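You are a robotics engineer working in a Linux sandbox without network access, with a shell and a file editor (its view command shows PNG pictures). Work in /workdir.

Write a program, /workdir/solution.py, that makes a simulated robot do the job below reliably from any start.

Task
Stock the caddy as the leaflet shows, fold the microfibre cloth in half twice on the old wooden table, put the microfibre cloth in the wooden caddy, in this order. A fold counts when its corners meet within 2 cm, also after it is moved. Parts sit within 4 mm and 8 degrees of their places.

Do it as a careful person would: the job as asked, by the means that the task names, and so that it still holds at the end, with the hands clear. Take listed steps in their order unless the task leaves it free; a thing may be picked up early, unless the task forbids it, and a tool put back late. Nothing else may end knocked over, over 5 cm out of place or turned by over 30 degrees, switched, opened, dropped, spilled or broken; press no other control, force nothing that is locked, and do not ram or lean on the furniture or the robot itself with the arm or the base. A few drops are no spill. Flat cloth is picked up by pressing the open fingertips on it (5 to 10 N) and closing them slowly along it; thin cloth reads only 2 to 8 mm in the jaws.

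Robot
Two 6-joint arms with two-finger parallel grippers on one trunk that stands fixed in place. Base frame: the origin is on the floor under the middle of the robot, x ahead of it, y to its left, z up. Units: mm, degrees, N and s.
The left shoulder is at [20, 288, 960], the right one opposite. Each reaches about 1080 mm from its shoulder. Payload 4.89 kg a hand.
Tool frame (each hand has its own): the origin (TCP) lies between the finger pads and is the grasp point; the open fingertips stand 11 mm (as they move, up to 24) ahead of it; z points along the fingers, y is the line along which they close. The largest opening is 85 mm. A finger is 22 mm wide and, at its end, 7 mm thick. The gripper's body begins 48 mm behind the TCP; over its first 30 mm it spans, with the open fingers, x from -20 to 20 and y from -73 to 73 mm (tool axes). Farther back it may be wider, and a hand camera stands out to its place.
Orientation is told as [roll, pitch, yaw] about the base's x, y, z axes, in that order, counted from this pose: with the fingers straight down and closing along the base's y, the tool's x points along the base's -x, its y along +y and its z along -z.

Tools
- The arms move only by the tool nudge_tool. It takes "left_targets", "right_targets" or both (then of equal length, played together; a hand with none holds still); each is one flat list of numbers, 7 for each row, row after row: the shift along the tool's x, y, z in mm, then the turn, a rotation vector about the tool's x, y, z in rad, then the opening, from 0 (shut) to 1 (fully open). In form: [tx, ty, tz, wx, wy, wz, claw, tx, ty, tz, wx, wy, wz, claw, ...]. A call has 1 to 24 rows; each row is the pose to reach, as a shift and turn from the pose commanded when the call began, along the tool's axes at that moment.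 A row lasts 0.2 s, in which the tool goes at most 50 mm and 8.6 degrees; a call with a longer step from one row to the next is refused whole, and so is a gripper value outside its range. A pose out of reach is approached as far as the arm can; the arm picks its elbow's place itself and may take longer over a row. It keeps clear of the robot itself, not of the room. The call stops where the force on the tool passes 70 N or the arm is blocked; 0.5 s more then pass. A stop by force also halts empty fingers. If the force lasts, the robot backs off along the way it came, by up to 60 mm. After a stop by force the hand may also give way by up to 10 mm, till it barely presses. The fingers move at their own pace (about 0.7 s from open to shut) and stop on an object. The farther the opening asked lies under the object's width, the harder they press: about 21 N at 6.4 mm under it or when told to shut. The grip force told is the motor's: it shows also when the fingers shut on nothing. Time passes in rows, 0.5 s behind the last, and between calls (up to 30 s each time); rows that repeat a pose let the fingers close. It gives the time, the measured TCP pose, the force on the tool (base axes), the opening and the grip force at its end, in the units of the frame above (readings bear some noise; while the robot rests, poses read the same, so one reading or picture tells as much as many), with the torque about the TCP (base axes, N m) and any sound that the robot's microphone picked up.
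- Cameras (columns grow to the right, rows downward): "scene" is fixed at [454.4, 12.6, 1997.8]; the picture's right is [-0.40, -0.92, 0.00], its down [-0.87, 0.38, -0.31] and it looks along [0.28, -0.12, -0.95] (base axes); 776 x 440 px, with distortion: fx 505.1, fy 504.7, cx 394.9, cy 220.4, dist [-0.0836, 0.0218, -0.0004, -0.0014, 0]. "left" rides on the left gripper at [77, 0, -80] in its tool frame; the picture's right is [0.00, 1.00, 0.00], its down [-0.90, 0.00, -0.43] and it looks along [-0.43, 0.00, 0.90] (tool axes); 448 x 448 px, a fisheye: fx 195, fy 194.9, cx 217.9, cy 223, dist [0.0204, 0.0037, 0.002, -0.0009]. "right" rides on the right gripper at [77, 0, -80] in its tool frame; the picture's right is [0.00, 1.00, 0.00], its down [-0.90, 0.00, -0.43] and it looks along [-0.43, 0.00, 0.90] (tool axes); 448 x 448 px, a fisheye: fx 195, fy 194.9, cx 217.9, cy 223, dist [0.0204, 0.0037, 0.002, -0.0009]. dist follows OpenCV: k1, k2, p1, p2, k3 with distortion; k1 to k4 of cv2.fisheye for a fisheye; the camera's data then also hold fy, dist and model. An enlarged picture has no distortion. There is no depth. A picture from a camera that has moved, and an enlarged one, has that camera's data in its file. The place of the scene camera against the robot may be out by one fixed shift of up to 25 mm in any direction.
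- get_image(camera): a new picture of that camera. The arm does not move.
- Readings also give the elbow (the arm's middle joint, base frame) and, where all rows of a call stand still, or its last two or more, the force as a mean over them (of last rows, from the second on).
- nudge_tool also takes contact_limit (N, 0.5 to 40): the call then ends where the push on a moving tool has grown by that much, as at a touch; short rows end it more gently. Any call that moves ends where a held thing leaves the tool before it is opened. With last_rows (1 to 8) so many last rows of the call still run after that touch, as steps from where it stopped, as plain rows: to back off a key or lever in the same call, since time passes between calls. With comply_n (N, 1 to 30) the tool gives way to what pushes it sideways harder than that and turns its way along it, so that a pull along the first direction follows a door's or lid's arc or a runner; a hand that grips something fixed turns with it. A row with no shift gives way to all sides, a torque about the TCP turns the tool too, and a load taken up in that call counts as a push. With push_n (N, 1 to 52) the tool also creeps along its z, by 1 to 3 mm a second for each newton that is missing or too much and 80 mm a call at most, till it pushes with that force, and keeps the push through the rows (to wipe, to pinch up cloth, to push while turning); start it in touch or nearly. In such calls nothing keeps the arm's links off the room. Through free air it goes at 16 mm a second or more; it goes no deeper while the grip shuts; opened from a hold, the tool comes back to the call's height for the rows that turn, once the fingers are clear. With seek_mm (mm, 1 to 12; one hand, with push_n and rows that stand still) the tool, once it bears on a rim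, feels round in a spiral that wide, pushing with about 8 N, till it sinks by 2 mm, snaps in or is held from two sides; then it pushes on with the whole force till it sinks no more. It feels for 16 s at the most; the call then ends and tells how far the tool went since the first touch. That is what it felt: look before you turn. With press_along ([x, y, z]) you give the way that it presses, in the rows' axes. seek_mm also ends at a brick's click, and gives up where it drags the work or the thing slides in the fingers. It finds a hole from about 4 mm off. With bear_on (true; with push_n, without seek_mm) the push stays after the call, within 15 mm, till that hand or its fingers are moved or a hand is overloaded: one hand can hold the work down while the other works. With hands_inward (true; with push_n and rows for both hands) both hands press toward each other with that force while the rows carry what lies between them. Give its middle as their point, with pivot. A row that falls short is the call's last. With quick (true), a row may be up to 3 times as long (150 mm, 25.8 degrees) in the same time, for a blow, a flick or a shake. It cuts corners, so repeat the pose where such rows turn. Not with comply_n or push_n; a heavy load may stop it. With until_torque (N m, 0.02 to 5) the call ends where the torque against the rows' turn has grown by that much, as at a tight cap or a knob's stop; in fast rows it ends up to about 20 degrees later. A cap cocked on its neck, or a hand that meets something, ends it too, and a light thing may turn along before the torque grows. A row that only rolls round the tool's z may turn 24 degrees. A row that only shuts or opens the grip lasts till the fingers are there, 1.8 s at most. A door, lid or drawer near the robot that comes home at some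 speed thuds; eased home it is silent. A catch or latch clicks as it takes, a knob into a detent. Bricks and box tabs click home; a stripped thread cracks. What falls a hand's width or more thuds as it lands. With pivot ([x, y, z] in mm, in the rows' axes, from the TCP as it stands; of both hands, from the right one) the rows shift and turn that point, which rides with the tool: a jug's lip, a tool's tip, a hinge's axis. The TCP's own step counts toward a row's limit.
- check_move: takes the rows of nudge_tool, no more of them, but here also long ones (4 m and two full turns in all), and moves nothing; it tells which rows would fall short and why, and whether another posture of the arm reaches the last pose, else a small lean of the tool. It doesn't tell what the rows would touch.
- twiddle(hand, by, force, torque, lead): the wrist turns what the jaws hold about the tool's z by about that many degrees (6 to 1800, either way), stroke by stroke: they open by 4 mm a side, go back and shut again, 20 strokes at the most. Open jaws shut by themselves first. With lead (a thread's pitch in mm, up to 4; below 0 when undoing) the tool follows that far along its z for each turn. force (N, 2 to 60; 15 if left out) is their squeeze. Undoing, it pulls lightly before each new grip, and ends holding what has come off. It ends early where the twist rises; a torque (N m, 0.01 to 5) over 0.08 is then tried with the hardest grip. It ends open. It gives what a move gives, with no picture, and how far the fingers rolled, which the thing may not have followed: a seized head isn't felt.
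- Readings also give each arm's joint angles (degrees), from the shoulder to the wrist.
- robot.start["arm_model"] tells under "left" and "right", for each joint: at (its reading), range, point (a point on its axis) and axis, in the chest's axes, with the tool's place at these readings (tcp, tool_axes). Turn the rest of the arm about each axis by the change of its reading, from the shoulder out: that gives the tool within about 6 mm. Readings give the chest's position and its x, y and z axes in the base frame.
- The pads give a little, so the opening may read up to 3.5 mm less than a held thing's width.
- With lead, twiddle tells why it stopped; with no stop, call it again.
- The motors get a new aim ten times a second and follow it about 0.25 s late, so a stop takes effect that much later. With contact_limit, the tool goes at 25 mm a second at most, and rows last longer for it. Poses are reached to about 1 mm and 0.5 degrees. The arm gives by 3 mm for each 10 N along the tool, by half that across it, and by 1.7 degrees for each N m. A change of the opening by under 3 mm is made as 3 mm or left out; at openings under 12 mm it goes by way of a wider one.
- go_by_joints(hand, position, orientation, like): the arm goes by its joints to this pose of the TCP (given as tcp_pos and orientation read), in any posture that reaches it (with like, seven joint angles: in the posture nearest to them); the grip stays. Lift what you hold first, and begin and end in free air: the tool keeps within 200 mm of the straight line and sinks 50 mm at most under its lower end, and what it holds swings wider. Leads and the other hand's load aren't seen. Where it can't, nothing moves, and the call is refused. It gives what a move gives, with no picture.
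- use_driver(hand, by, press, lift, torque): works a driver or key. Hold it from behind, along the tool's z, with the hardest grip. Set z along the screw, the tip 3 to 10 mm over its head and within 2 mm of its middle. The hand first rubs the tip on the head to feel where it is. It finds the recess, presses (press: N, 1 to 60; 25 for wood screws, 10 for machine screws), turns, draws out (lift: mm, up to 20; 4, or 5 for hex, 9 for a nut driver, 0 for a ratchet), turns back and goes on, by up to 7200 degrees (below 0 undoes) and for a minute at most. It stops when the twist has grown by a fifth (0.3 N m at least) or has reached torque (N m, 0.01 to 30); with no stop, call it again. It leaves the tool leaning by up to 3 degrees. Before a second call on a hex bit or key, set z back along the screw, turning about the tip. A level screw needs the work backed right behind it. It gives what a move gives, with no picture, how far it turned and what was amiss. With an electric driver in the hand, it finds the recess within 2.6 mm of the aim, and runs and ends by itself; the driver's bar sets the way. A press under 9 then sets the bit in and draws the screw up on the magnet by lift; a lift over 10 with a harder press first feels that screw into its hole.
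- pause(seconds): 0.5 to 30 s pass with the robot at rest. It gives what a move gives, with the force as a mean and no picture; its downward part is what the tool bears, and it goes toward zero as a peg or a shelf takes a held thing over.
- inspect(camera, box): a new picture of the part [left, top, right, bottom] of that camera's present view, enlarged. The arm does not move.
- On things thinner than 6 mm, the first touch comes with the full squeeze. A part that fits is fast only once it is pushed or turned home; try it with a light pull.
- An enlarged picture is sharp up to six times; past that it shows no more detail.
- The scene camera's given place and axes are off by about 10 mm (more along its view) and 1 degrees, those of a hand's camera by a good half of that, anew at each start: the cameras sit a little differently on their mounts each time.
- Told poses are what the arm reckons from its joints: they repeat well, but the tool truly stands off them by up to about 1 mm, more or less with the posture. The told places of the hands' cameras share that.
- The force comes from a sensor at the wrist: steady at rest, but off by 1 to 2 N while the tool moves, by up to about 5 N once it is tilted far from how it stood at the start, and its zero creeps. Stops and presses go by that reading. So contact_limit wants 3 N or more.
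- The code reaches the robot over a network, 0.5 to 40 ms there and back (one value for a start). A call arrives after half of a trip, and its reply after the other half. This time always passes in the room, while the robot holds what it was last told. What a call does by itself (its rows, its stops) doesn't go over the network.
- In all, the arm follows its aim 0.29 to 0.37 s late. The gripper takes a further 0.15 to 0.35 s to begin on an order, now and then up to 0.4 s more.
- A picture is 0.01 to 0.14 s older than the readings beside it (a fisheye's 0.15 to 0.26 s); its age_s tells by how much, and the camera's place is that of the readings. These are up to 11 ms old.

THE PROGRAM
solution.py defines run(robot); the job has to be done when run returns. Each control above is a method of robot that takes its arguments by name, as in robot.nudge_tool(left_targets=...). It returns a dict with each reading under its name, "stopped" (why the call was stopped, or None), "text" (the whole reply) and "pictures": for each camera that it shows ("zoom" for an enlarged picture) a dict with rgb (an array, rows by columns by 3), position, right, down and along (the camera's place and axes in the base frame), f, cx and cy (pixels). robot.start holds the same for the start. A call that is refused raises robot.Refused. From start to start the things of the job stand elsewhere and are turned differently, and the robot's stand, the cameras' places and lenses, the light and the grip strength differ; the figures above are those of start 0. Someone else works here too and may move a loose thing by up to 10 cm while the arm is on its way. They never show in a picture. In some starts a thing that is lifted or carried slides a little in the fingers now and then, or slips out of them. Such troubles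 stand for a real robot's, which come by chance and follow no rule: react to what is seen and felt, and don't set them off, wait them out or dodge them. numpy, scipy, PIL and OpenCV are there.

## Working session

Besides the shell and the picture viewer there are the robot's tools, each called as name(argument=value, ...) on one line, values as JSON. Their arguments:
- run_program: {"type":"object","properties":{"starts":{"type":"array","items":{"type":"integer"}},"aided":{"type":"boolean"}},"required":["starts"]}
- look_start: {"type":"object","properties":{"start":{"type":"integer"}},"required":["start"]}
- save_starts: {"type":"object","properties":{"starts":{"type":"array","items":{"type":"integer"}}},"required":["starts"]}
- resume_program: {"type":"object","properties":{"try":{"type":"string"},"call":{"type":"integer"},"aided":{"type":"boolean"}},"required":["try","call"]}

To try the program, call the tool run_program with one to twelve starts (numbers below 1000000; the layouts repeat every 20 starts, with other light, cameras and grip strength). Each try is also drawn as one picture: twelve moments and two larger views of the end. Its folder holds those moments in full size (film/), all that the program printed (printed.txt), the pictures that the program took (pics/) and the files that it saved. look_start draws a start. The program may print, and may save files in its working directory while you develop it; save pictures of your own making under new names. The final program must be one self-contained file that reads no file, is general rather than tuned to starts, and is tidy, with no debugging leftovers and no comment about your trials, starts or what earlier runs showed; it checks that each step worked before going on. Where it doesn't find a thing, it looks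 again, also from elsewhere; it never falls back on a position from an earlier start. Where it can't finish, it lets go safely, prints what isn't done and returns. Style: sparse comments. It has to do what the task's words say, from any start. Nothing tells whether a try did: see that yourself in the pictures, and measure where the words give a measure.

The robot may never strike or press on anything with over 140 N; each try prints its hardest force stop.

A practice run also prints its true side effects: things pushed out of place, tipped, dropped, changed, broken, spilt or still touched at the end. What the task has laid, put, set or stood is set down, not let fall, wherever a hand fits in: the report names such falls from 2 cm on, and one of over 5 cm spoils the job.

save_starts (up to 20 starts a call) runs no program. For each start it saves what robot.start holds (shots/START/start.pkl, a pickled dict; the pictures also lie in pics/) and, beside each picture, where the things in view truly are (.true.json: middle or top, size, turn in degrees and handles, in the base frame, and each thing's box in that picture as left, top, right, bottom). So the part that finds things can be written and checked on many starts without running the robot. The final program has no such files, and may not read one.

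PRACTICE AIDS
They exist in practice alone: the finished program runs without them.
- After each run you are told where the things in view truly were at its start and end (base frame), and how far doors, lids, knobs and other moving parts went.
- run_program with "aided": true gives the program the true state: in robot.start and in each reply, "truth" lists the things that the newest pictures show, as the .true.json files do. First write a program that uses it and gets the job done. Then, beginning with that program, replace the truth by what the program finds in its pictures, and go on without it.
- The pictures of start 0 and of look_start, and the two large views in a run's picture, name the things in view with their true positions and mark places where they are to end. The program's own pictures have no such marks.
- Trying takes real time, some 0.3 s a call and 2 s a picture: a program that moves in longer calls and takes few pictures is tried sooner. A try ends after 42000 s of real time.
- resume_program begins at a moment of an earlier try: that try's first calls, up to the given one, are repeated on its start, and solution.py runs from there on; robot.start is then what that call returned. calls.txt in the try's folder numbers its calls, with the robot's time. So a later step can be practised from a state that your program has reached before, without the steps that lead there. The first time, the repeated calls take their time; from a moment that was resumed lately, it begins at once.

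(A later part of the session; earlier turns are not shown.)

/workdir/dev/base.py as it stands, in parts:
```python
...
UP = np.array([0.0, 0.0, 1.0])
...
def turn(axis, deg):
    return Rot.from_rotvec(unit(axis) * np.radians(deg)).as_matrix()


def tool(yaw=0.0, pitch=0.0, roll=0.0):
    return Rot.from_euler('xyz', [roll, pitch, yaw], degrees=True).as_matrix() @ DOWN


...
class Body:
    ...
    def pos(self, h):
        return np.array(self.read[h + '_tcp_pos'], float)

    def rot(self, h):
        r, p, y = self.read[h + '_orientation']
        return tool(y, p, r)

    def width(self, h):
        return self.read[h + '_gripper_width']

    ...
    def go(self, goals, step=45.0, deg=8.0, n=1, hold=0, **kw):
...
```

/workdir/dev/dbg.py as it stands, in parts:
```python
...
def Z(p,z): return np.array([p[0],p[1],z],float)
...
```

```bash
cd /workdir; cat > dev/grid.py <<'EOF'
import sys,glob,cv2,numpy as np
# grid.py RUN starts(comma) idx(comma) width [pattern]
run,ss,idx,W=sys.argv[1:5]; W=int(W); pat=sys.argv[5] if len(sys.argv)>5 else '*zoom.png'
rows=[]
for s in ss.split(','):
    fs=sorted(glob.glob(f'/workdir/runs/{run}_start{s}/pics/{pat}'))
    r=[]
    for i in idx.split(','):
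        try: im=cv2.imread(fs[int(i)])
        except IndexError: im=np.zeros((443,776,3),np.uint8)
        r.append(cv2.resize(im,(W,int(W*im.shape[0]/im.shape[1])),interpolation=cv2.INTER_AREA))
    H=max(x.shape[0] for x in r)
    rows.append(np.hstack([cv2.copyMakeBorder(x,0,H-x.shape[0],0,0,0) for x in r]))
cv2.imwrite('/workdir/pics/m.png',np.vstack(rows))
EOF
python3 dev/grid.py 013 10,7,17 1,2,3,5,7 310
```

```text
(no output)
```

View /workdir/pics/m.png

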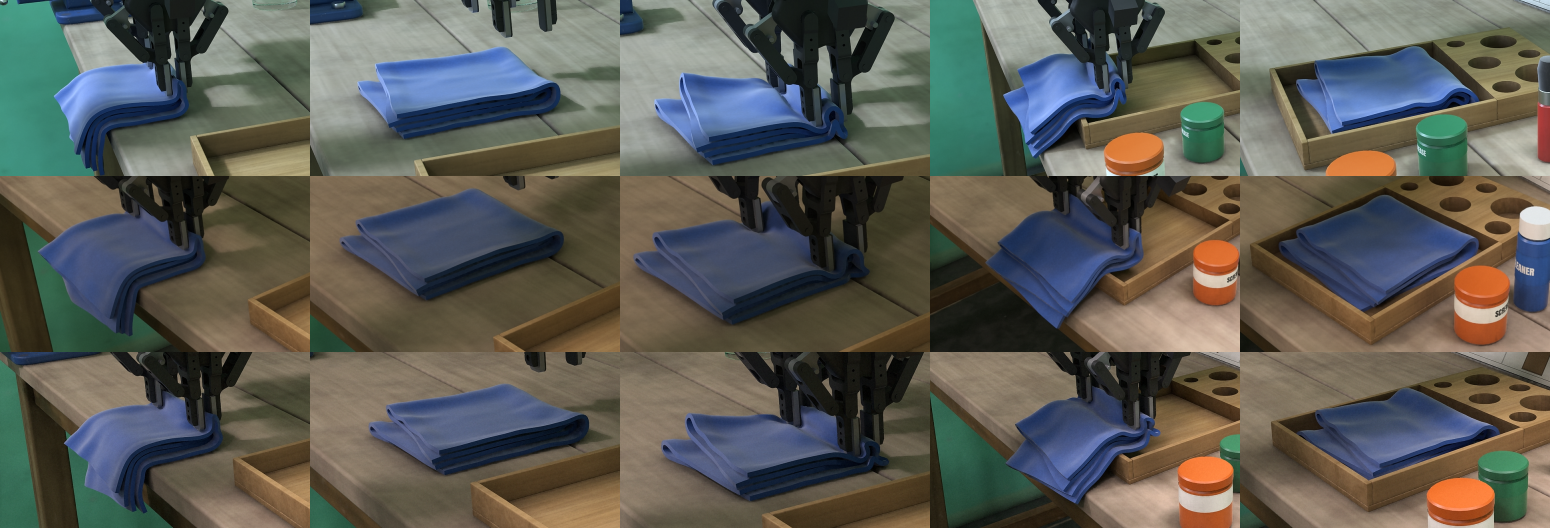

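```bash
cd /workdir
python3 - <<'EOF'
import glob,cv2,numpy as np
fs=sorted(glob.glob('runs/012_start13/film/*.png')); print([f.split('/')[-1] for f in fs]); print(cv2.imread(fs[0]).shape)
ims=[cv2.resize(cv2.imread(f),(300,170),interpolation=cv2.INTER_AREA) for f in fs]
cv2.imwrite('pics/m.png',np.vstack([np.hstack(ims[i:i+4]) for i in (0,4,8)]))
EOF
cat runs/012_start13/calls.txt | tail -14 | tr '\n' ';'
```

```text
['00_0s.png', '01_5s.png', '02_14s.png', '03_22s.png', '04_30s.png', '05_36s.png', '06_51s.png', '07_58s.png', '08_68s.png', '09_73s.png', '10_82s.png', '11_84s.png']
(400, 640, 3)
21 57.6 s nudge_tool;22 59.1 s nudge_tool;23 59.2 s inspect;24 60.5 s nudge_tool;25 62.0 s nudge_tool;26 68.1 s nudge_tool;27 68.2 s inspect;28 73.3 s nudge_tool;29 73.3 s inspect;30 75.9 s nudge_tool;31 82.2 s nudge_tool;32 82.2 s inspect;33 84.2 s nudge_tool;34 84.2 s inspect;
```

View /workdir/pics/m.png

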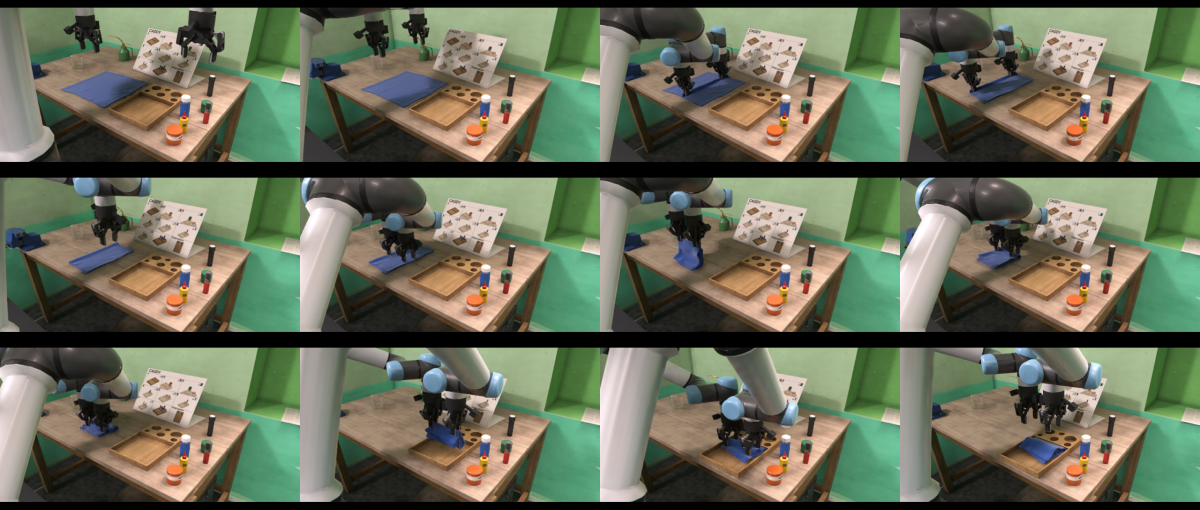

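```bash
cd /workdir && cat dev/base.py && cat dev/dbg.py && cat dev/cl.py && cat dev/e7.py
```

```text
import numpy as np
import cv2
from scipy.spatial.transform import Rotation as Rot

HANDS = ('left', 'right')
DOWN = np.diag([-1.0, 1.0, -1.0])
UP = np.array([0.0, 0.0, 1.0])


def unit(v):
    v = np.asarray(v, float)
    return v / np.linalg.norm(v)


def turn(axis, deg):
    return Rot.from_rotvec(unit(axis) * np.radians(deg)).as_matrix()


def tool(yaw=0.0, pitch=0.0, roll=0.0):
    return Rot.from_euler('xyz', [roll, pitch, yaw], degrees=True).as_matrix() @ DOWN


def rotvec(R):
    return Rot.from_matrix(R).as_rotvec()


class Body:
    def __init__(self, robot):
        self.robot = robot
        self.read = {}
        self.note(robot.start)
        self.claw = {h: min(1.0, self.width(h) / 85) for h in HANDS}

    def note(self, reply):
        self.read.update(reply)
        return reply

    def pos(self, h):
        return np.array(self.read[h + '_tcp_pos'], float)

    def rot(self, h):
        r, p, y = self.read[h + '_orientation']
        return tool(y, p, r)

    def width(self, h):
        return self.read[h + '_gripper_width']

    def force(self, h):
        return np.array(self.read[h + '_contact_force'], float)

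    def rows(self, h, poses, base=None):
        p0, R0 = base or (self.pos(h), self.rot(h))
        out = []
        for p, R, c in poses:
            out += [*(R0.T @ (p - p0)), *rotvec(R0.T @ R), float(np.clip(c, 0, 1))]
        return [float(v) for v in out]

    def play(self, paths, **kw):
        n = len(next(iter(paths.values())))
        base = {h: None for h in paths}
        for i in range(0, n, 24):
            args = {h + '_targets': self.rows(h, ps[i:i + 24], base[h]) for h, ps in paths.items()}
            r = self.note(self.robot.nudge_tool(**args, **kw))
            for h, ps in paths.items():
                last = ps[i:i + 24][-1]
                base[h] = last[:2]
                self.claw[h] = last[2]
            if r['stopped']:
                return r['stopped']

    def go(self, goals, step=45.0, deg=8.0, n=1, hold=0, **kw):
        ends = {}
        for h, g in goals.items():
            p, R, c = (list(g) + [None, None])[:3]
            p0, R0, c0 = self.pos(h), self.rot(h), self.claw[h]
            p = p0 if p is None else np.asarray(p, float)
            w = rotvec(R0.T @ (R0 if R is None else R))
            ends[h] = p0, p - p0, R0, w, c0, (c0 if c is None else c) - c0
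            n = max(n, int(np.ceil(max(np.linalg.norm(p - p0) / step, np.degrees(np.linalg.norm(w)) / deg))))
        ts = list(np.arange(1, n + 1) / n) + [1.0] * hold
        return self.play({h: [(p0 + t * d, R0 @ Rot.from_rotvec(t * w).as_matrix(), c0 + t * dc) for t in ts]
                          for h, (p0, d, R0, w, c0, dc) in ends.items()}, **kw)

    def still(self, claws, **kw):
        args = {}
        for h, cs in claws.items():
            args[h + '_targets'] = [float(v) for c in cs for v in (0, 0, 0, 0, 0, 0, c)]
            self.claw[h] = cs[-1]
        return self.note(self.robot.nudge_tool(**args, **kw))['stopped']

import time, pickle
np.set_printoptions(precision=1, suppress=True, linewidth=200)
def proj_scene(cam, P):
    d = np.asarray(P, float) - cam['position']
    x, y, z = d @ cam['right'], d @ cam['down'], d @ cam['along']
    x, y = x / z, y / z
    r2 = x * x + y * y
    k = 1 + cam['dist'][0] * r2 + cam['dist'][1] * r2 * r2
    return np.array([cam['cx'] + cam['f'] * x * k, cam['cy'] + cam['fy'] * y * k]), z
def snap(b, P, half=120, tag=''):
    cam = b.robot.start['pictures'].get('scene') or SCENE
    c, z = proj_scene(cam, P)
    s = half * cam['f'] / z
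    box = [max(0, c[0] - s * 1.75), max(0, c[1] - s), min(775, c[0] + s * 1.75), min(439, c[1] + s)]
    r = b.robot.inspect(camera='scene', box=[float(v) for v in box])
    cloth(r, tag); r['quiet']=1
    return r
def thing(r, name):
    for t in r.get('truth', []):
        if t['name'] == name: return t
def cloth(r, tag=''):
    t = thing(r, 'microfibre cloth')
    if t and 'own_corners' in t:
        c = np.array(t['own_corners'])
        D = np.linalg.norm((c[:, None] - c[None])[..., :2], axis=2)
        if 'quiet' not in r: print(tag, ' '.join('%d,%d,%d'%tuple(q) for q in c), 'top%d'%t['top_z'], t['lies_open'], 'max%d'%D.max())
        return c
def show(b, h, tag=''):
    print(f"{tag:10s} t={b.read['clock']} {h} p={b.pos(h)} o={b.read[h+'_orientation']} F={b.force(h)} w={b.width(h)} g={b.read[h+'_finger_force']} stop={b.read['stopped']}")
def sortc(c):
    c=np.array(c); m=c.mean(0)
    f=lambda sx,sy: c[np.argmax(sx*(c[:,0]-m[0])+sy*(c[:,1]-m[1]))]
    return f(-1,1),f(-1,-1),f(1,-1),f(1,1)  # nl nr fr fl
def Z(p,z): return np.array([p[0],p[1],z],float)
def both(b,tag=''):
    for h in HANDS: show(b,h,tag)
def pinch(b, spots, op=0.5, z=779, n=7, rows=12):
    b.go({h:(Z(p,z+40),R,op) for h,(p,R) in spots.items()})
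    b.go({h:(Z(p,z),R,op) for h,(p,R) in spots.items()}, step=12)
    b.still({h:[op]*3+list(np.linspace(op,0,rows))+[0]*5 for h in spots}, push_n=n)
    print('pinch',[(b.width(h),b.read[h+'_finger_force'],b.pos(h)[2].item()) for h in spots])
def resume(robot):
    global SCENE
    r=robot.pause(seconds=0.5)
    s=robot.get_image(camera='scene')
    SCENE=s['pictures']['scene']
    robot.start=dict(r); robot.start['pictures']=s['pictures']; robot.start['truth']=s.get('truth')
    return Body(robot)
_note=Body.note
def _n(self, r):
    if r.get('stopped'): print('  STOP', r.get('clock'), r['stopped'][:300])
    for k in r:
        if 'sound' in k or 'heard' in k or 'short' in k or 'reach' in k: print('  ',k, r[k])
    return _note(self, r)
Body.note=_n

def carry(b, grips, path, step=15):
    """grips: hand -> (offset, R) in the frame (x,y,z,yaw) that follows path."""
    pts=[]
    for a,c in zip(path[:-1],path[1:]):
        a=np.array(a,float); c=np.array(c,float)
        n=max(1,int(np.ceil(max(np.linalg.norm((c-a)[:3])/step,abs(c[3]-a[3])/4))))
        pts+=[a+(c-a)*t for t in np.arange(1,n+1)/n]
    b.play({h:[(q[:3]+turn(UP,q[3])@o, turn(UP,q[3])@R, 0) for q in pts] for h,(o,R) in grips.items()})
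def spots(grips,M,yaw): return {h:(M+turn(UP,yaw)@o, turn(UP,yaw)@R) for h,(o,R) in grips.items()}
def held(b,grips,M,yaw):
    z=np.mean([b.pos(h)[2] for h in grips]); return (M[0],M[1],z,yaw)
def truth(b):
    r=b.robot.get_image(camera='left'); return cloth(r)
def fold1(b,edge,y0,d1=5.5):
    nl,nr,fr,fl = sortc(thing(b.robot.start, 'microfibre cloth')['own_corners'])
    N=(nl+nr)/2; F=(fl+fr)/2; u=unit(Z(F-N,0)); v=np.cross(UP,u); yaw=np.degrees(np.arctan2(u[1],u[0]))
    M=Z((N+F)/2-v*d1,0); yaw+=0.5
    G={'left':(np.array([125.,0,0]),tool()),'right':(np.array([-125.,0,0]),tool())}
    S=spots(G,M,yaw)
    b.go({'left':(Z(S['left'][0],1000),S['left'][1],.5)})
    b.go({'right':(Z(S['right'][0],1000),S['right'][1],.5)})
    pinch(b,S)
    X=edge+180
    a=held(b,G,M,yaw)
    carry(b,G,[a,((M[0]+X)/2,(M[1]+y0)/2,930,yaw/2),(X,y0-35,932,0)])
    carry(b,G,[(X,y0-35,932,0),(X,y0+10,915,0),(X,y0+150,782,0),(X,y0+160,782,0)],step=18)
    b.still({h:[0.1,0.2,0.3,0.4,0.4,0.4] for h in HANDS})
    b.go({h:(b.pos(h)+[0,0,150],) for h in HANDS},step=30)
    return cloth(snap(b,(X,y0+80,760),130,'fold1'))
def fold2(b,c,edge,d2=8):
    c=c[np.argsort(c[:,0])]
    N=c[:2].mean(0); F=c[2:].mean(0); u=unit(Z(F-N,0)); v=np.cross(UP,u); yaw=np.degrees(np.arctan2(u[1],u[0]))
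    M=Z((N+F)/2+v*77-u*d2,0)
    G={'left':(np.array([0,60.,0]),tool(-90)),'right':(np.array([0,-60.,0]),tool(90))}
    b.go({'right':(Z(M-v*200-u*100,960),tool(yaw+90),.6)})
    b.go({'left':(Z(M+v*100,950),tool(yaw-90),.6),'right':(Z(M-v*100,950),tool(yaw+90),.6)})
    pinch(b,spots(G,M,yaw),op=0.6,z=783)
    X=edge; Y=M[1]
    carry(b,G,[held(b,G,M,yaw),(M[0]-20,Y,940,yaw),(X-55,Y,945,0)],step=20)
    carry(b,G,[(X-55,Y,945,0),(X-55,Y,850,0),(X,Y,805,0),(X+40,Y,797,0)],step=18)
    snap(b,(X+10,Y,760),100,'mid')
    carry(b,G,[(X+40,Y,797,0),(X+170,Y,792,0)])
    b.still({h:[0.1,0.2,0.3,0.4,0.4,0.4] for h in HANDS})
    b.go({h:(b.pos(h)+[0,0,60],) for h in HANDS},step=30)
    return cloth(snap(b,(X+100,Y,760),90,'fold2')), np.array([X+170,Y,0])
def stow(b,P,cad,op=0.6,back=4):
    yaw=0
    M=P-[back,0,0]
    G={'left':(np.array([0,60.,0]),tool(-90)),'right':(np.array([0,-60.,0]),tool(90))}
    pinch(b,spots(G,M,yaw),op=op,z=795)
    snap(b,Z(M-[50,0,0],780),80,'pinched')
    cad=[t for t in b.robot.get_image(camera='right')['truth'] if t['name']=='wooden caddy' and 'top' in t][0]
    cy=cad['yaw']+90; K=Z(cad['top'],0); u=turn(UP,cy)[:,0]
    def at(s,z): return (*(K+u*s)[:2],z,cy)
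    s0=EDGE-55-K[0]
    carry(b,G,[held(b,G,M,yaw),(M[0]-60,M[1],945,yaw)],step=20)
    snap(b,Z(M-[60,0,0],850),110,'up')
    carry(b,G,[(M[0]-60,M[1],945,yaw),(M[0]-80,M[1]-50,975,yaw),at(s0,975)],step=25)
    carry(b,G,[at(s0,975),at(s0,870),at(s0+50,830),at(-60,822)],step=18)
    snap(b,Z(K-u*100,780),110,'mid')
    carry(b,G,[at(-60,822),at(0,802),at(55,798)],step=12)
    snap(b,Z(K,780),100,'laid')
    b.still({h:[0.1,0.2,0.3,0.4,0.4,0.4] for h in HANDS})
    b.go({h:(b.pos(h)+[0,0,120],) for h in HANDS},step=20)
    return cloth(snap(b,Z(K,770),100,'stowed'))
def facts(robot):
    T=robot.start['truth']
    cad=[t for t in T if t['name']=='wooden caddy' and 'top' in t][0]
    edge=[t for t in T if t['name']=='old wooden table'][0]['top'][0]-370
    return cad,edge,max(100,cad['top'][1]+103+70)

def run(robot):
    global EDGE
    b = Body(robot); t0=time.time()
    cad,edge,y0=facts(robot); EDGE=edge
    k=int(cad['top'][0])
    a={694:(.6,4),593:(.6,4),641:(.5,0),600:(.5,0)}[k]; print(a)
    c=fold1(b,edge,y0)
    c,P=fold2(b,c,edge)
    c=stow(b,P,cad,*a)
```

```bash
cd /workdir && ls -R dev | head -50; ls shots/0 shots/0/pics; cat shots/0/pics/*scene*.true.json | head -c 6000
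```

```text
dev:
base.py
cl.py
dbg.py
e1.py
e2.py
e3.py
e4.py
e5.py
e6.py
e7.py
grid.py
mont.py
shots/0:
pics
start.pkl

shots/0/pics:
000_left.json
000_left.png
000_left.true.json
000_right.json
000_right.png
000_right.true.json
000_scene.json
000_scene.png
000_scene.true.json
{"time_s": 0.0, "things": [{"name": "wooden caddy", "centre": [730.0, -178.0, 765.0], "size": [206.0, 320.0, 30.0], "yaw": -90.0, "tilt": 0, "foot_top_z": [750.0, 780.0], "box": [365, 172, 494, 320]}, {"name": "orange screw jar", "centre": [574.0, -337.0, 780.0], "size": [56.0, 56.0, 61.0], "yaw": 13.0, "tilt": 0, "foot_top_z": [750.0, 811.0], "box": [501, 259, 529, 286]}, {"name": "green grease tub", "centre": [591.0, -418.0, 776.0], "size": [48.0, 48.0, 52.0], "yaw": -176.0, "tilt": 0, "foot_top_z": [750.0, 802.0], "box": [528, 242, 552, 265]}, {"name": "blue cleaner can", "centre": [662.0, -322.0, 806.0], "size": [38.0, 38.0, 112.0], "yaw": -71.0, "tilt": 0, "foot_top_z": [750.0, 862.0], "box": [483, 227, 506, 254]}, {"name": "yellow oil bottle", "centre": [955.0, -360.0, 801.0], "size": [30.0, 30.0, 102.0], "yaw": -166.0, "tilt": 0, "foot_top_z": [750.0, 852.0], "box": [448, 127, 462, 150]}, {"name": "small black torch", "centre": [817.0, -436.0, 809.0], "size": [31.0, 31.0, 118.0], "yaw": 41.0, "tilt": 0, "foot_top_z": [750.0, 868.0], "box": [497, 154, 518, 182]}, {"name": "red round brush", "centre": [727.0, -393.0, 803.0], "size": [23.0, 23.0, 107.0], "yaw": -77.0, "tilt": 0, "foot_top_z": [750.0, 857.0], "box": [500, 196, 516, 218]}, {"name": "microfibre cloth", "centre": [700.0, 125.0, 753.0], "corners": [[874.0, 269.0, 753.0], [553.0, 310.0, 754.0], [519.0, -11.0, 753.0], [839.0, -53.0, 754.0]], "top_z": 756.0, "own_corners": [[553.0, 310.0, 754.0], [519.0, -11.0, 753.0], [839.0, -53.0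, 754.0], [874.0, 269.0, 753.0]], "lies_open": 1.0, "box": [241, 226, 401, 374]}, {"name": "old wooden table", "top": [890.0, 150.0, 750.0], "size": [1170.0, 740.0], "yaw": -90.0, "box": [24, 39, 570, 453]}, {"name": "wooden caddy", "top": [676.0, -177.0, 756.0], "size": [194.0, 199.0], "yaw": -90.0}]}
```

View /workdir/start0/pics/000_scene.png

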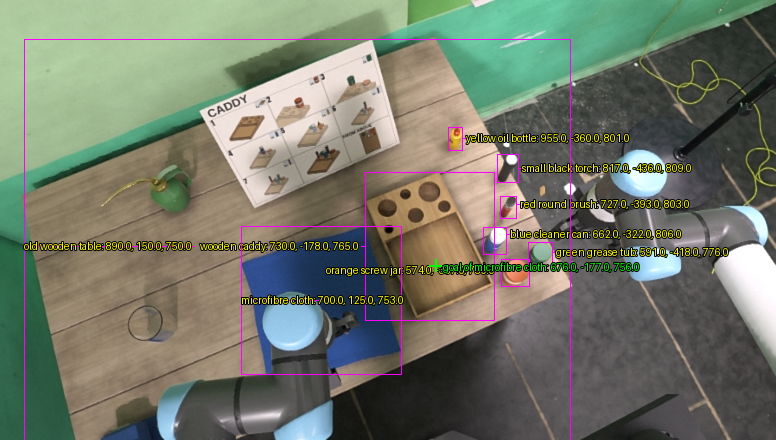

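View /workdir/runs/002_start18/pics/006_zoom.png

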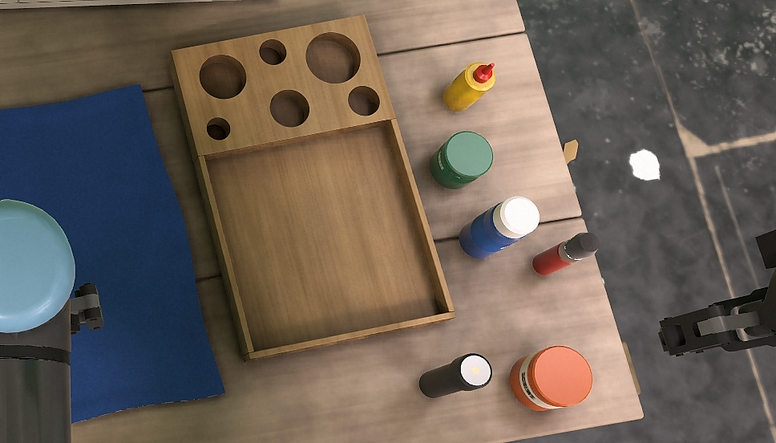

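```bash
cd /workdir && ls runs/002_start18/pics runs; cat runs/002_start18/calls.txt | head -40; python -c "
import pickle
d=pickle.load(open('shots/0/start.pkl','rb'))
print(d.keys())
print(d['arm_model'])
for k,v in d['pictures'].items(): print(k,{a:b for a,b in v.items() if a!='rgb'})
"
```

```text
runs:
002_start18
003_start7
004_start10
005_start10
006_start10
007_start14
008_start10
009_start10
010_start10
011_start10
011_start7
012_start10
012_start13
012_start17
012_start7
013_start10
013_start13
013_start17
013_start7

runs/002_start18/pics:
000_left.json
000_left.png
000_right.json
000_right.png
000_scene.json
000_scene.png
001_zoom.json
001_zoom.png
002_zoom.json
002_zoom.png
003_zoom.json
003_zoom.png
004_zoom.json
004_zoom.png
005_zoom.json
005_zoom.png
006_zoom.json
006_zoom.png
007_zoom.json
007_zoom.png
009_right.json
009_right.png
1 0.0 s inspect
2 0.0 s inspect
3 0.1 s inspect
4 0.1 s inspect
5 0.1 s inspect
6 0.1 s inspect
7 0.1 s inspect
8 0.9 s nudge_tool
9 1.0 s get_image
10 1.0 s check_move
11 2.0 s pause
dict_keys(['stopped', 'text', 'clock', 'left_tcp_pos', 'left_orientation', 'left_contact_force', 'left_ft_torque', 'left_gripper_width', 'left_finger_force', 'left_joint angles', 'left_elbow', 'right_tcp_pos', 'right_orientation', 'right_contact_force', 'right_ft_torque', 'right_gripper_width', 'right_finger_force', 'right_joint angles', 'right_elbow', 'chest position', 'chest axes', 'pictures', 'arm_model'])
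{'left': {'at': [16.66, 14.64, 0.0, 89.53, 104.16, 89.99, 16.67], 'range': [[-170.0, 170.0], [-95.0, 112.0], [0.0, 0.0], [2.0, 164.0], [-66.0, 273.0], [-170.0, 170.0], [-175.0, 175.0]], 'point': [[60.0, 420.0, 0.0], [20.4, 287.8, 0.0], [20.4, 287.8, 0.0], [160.9, 382.5, 411.2], [525.0, 273.5, 315.3], [488.6, 151.9, 315.3], [584.4, 123.2, 215.2]], 'axis': [[0.0, 0.0, -1.0], [0.2867, 0.958, 0.0], [0.0, 0.0, 0.0], [0.2867, 0.958, 0.0], [-0.2867, -0.958, 0.0], [0.958, -0.2867, -0.0001], [0.0002, 0.0002, 1.0]], 'slides': [False, False, False, False, False, False, False], 'tcp': [584.3, 123.1, 73.2], 'tool_axes': [[-1.0, -0.0001, 0.0002], [-0.0001, 1.0, -0.0002], [-0.0002, -0.0002, -1.0]]}, 'right': {'at': [-16.63, 5.66, 0.0, 105.71, 111.26, 89.95, -16.5], 'range': [[-170.0, 170.0], [-95.0, 112.0], [0.0, 0.0], [2.0, 164.0], [-66.0, 273.0], [-170.0, 170.0], [-175.0, 175.0]], 'point': [[60.0, -420.0, 0.0], [99.5, -287.8, 0.0], [99.5, -287.8, 0.0], [102.2, -425.3, 422.9], [452.0, -529.8, 280.1], [488.3, -408.1, 280.1], [584.0, -436.5, 179.9]], 'axis': [[0.0, 0.0, 1.0], [0.2862, 0.9582, 0.0], [0.0, 0.0, 0.0], [0.2862, 0.9582, 0.0], [-0.2862, -0.9582, 0.0], [-0.9582, 0.2862, 0.0019], [-0.0016, 0.0014, -1.0]], 'slides': [False, False, False, False, False, False, False], 'tcp': [583.7, -436.3, 37.8], 'tool_axes': [[-1.0, 0.0023, 0.0016], [0.0023, 1.0, 0.0014], [-0.0016, 0.0014, -1.0]]}}
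scene {'position': array([ 454.4,   12.6, 1997.8]), 'right': array([-0.397 , -0.9178,  0.    ]), 'down': array([-0.8734,  0.3778, -0.3073]), 'along': array([ 0.282 , -0.122 , -0.9516]), 'f': 505.1, 'cx': 394.9, 'cy': 220.4, 'fy': 504.7, 'dist': array([-0.0836,  0.0218, -0.0004, -0.0014,  0.    ]), 'model': 'radial', 'age_s': 0.116}
right {'position': array([ 507.9, -435.7, 1078.7]), 'right': array([2.2e-03, 1.0e+00, 9.0e-04]), 'down': array([ 0.9038, -0.0024,  0.4281]), 'along': array([ 4.281e-01, -1.000e-04, -9.038e-01]), 'f': 195.0, 'cx': 217.9, 'cy': 223.0, 'fy': 194.9, 'dist': array([ 0.0204,  0.0037,  0.002 , -0.0009]), 'model': 'fisheye', 'age_s': 0.217}
left {'position': array([ 508.2,  122.3, 1112.8]), 'right': array([ 2.e-04,  1.e+00, -1.e-03]), 'down': array([9.033e-01, 3.000e-04, 4.291e-01]), 'along': array([ 0.4291, -0.001 , -0.9033]), 'f': 195.0, 'cx': 217.9, 'cy': 223.0, 'fy': 194.9, 'dist': array([ 0.0204,  0.0037,  0.002 , -0.0009]), 'model': 'fisheye', 'age_s': 0.193}
```

```bash
cd /workdir && cat > dev/cam.py <<'EOF'

class View:
    """A picture with its camera; fix is the camera's true offset (shift, turn) in its own axes."""

    def __init__(self, pic, fix=None):
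        self.pic = pic
        self.rgb = np.asarray(pic['rgb'])
        self.h, self.w = self.rgb.shape[:2]
        self.f = np.array([pic['f'], pic.get('fy', pic['f'])], float)
        self.c = np.array([pic['cx'], pic['cy']], float)
        self.model = pic.get('model')
        self.mount(np.zeros(6) if fix is None else fix)

    def mount(self, fix):
        told = Rot.from_matrix(np.array([self.pic[k] for k in ('right', 'down', 'along')], float).T)
        self.eye = np.array(self.pic['position'], float) + told.apply(fix[:3])
        self.axes = (told * Rot.from_rotvec(fix[3:])).as_matrix()

    def project(self, P):
        d = (np.asarray(P, float) - self.eye) @ self.axes
        if self.model == 'fisheye':
            r = np.maximum(np.hypot(d[..., 0], d[..., 1]), 1e-9)
            a = np.arctan2(r, d[..., 2])
            k = self.pic['dist']
            s = a * (1 + a**2 * (k[0] + a**2 * (k[1] + a**2 * (k[2] + a**2 * k[3])))) / r
        else:
            s = 1 / np.maximum(d[..., 2], 1e-3)
            if self.model:
                r2 = (d[..., 0]**2 + d[..., 1]**2) * s**2
                s = s * (1 + r2 * (self.pic['dist'][0] + r2 * self.pic['dist'][1]))
        return d[..., :2] * s[..., None] * self.f + self.c
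EOF
cat > dev/e8.py <<'EOF'
LOG=[]
def shot(b,tag,pts=None,hand='right',margin=6):
    if pts is None:
        r=b.robot.get_image(camera=hand); pic=r['pictures'][hand]
    else:
        base=dict(LAST); 
        v=View(base); uv=v.project(np.array(pts,float))
        lo=uv.min(0)-margin; hi=uv.max(0)+margin
        c=(lo+hi)/2; s=max((hi-lo).max()/2,38)
        box=np.clip([c[0]-s,c[1]-s,c[0]+s,c[1]+s],0,447)
        r=b.robot.inspect(camera=hand,box=[float(x) for x in box]); pic=r['pictures']['zoom']
    if pts is None: globals()['LAST']=pic
    LOG.append(dict(tag=tag,pic=pic,p=b.pos(hand),R=b.rot(hand),w=b.width(hand),box=None if pts is None else box))
def eye_at(b,eye,R,claw=1):
    p=np.array(eye,float)-R@[77,0,-80]
    b.go({'right':(p,R,claw)},hold=2)
def run(robot):
    b=Body(robot); T=robot.start['truth']
    b.go({'left':((420,520,1080),tool(),1)})
    eye_at(b,(690,-250,1170),tool())
    shot(b,'survey')
    T={(t['name'],'top' in t):t for t in robot.get_image(camera='right')['truth']+T}
    cad=T['wooden caddy',False]; C=np.array(cad['centre']); Rz=turn(UP,cad['yaw']+90)
    for cx in (560,860):
        shot(b,'survey_zoom',[(cx-170,-470,750),(cx+170,-130,750),(cx-170,-130,750),(cx+170,-470,750)])
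    B=Z(C+Rz@[105,0,0],780)
    blk=[B+Rz@[sx*65,sy*110,0] for sx in(-1,1) for sy in(-1,1)]
    for yaw,pitch,h,off in [(0,0,240,(-50,0)),(90,0,300,(-40,-30)),(160,-15,260,(-20,-60)),(-90,0,250,(-40,40)),(0,-25,330,(-190,0))]:
        R=turn(UP,yaw)@tool(0,pitch)
        if yaw==-90: b.go({'right':(None,tool(30))})
        eye_at(b,B+[off[0],off[1],h],R)
        shot(b,'calib'); shot(b,'calib_zoom',blk)
    for n in ['orange screw jar','green grease tub','blue cleaner can','yellow oil bottle','small black torch','red round brush']:
        t=T.get((n,False))
        if not t: print('no',n); continue
        P=Z(t['centre'],750); d=P-[60,-420,750]; pit=-max(0,(np.linalg.norm(d)-840)/5)
        R=turn(UP,np.degrees(np.arctan2(d[1],d[0])))@tool(0,pit)
        b.go({'right':(Z(P,930)-R[:,2]*10,R,1)},hold=2)
        shot(b,'item '+n); r=t['size'][0]/2+20
        shot(b,'itemzoom '+n,[P+[sx*r,sy*r,z] for sx in(-1,1) for sy in(-1,1) for z in(0,t['size'][2])])
    b.go({'right':((700,-200,1080),tool(),1)})
    eye_at(b,(620,30,1150),tool(30))
    shot(b,'cloth')
    c=T['microfibre cloth',False]['own_corners']
    shot(b,'clothzoom',c)
    eye_at(b,(620,-100,1150),turn(UP,10)@tool(0,-30))
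    shot(b,'leaf')
    r=robot.get_image(camera='right')
    T.update({(t['name'],'top' in t):t for t in r['truth']})
    L=T.get(('leaflet',False))
    if L: shot(b,'leafzoom',[np.array(L['centre'])+[0,sy*200,sz*130] for sy in(-1,1) for sz in(-1,1)])
    pickle.dump((LOG,T),open('log.pkl','wb'))
EOF
cat dev/base.py dev/dbg.py dev/cam.py dev/e8.py > solution.py; python -c "import solution"
```

```text
(no output)
```

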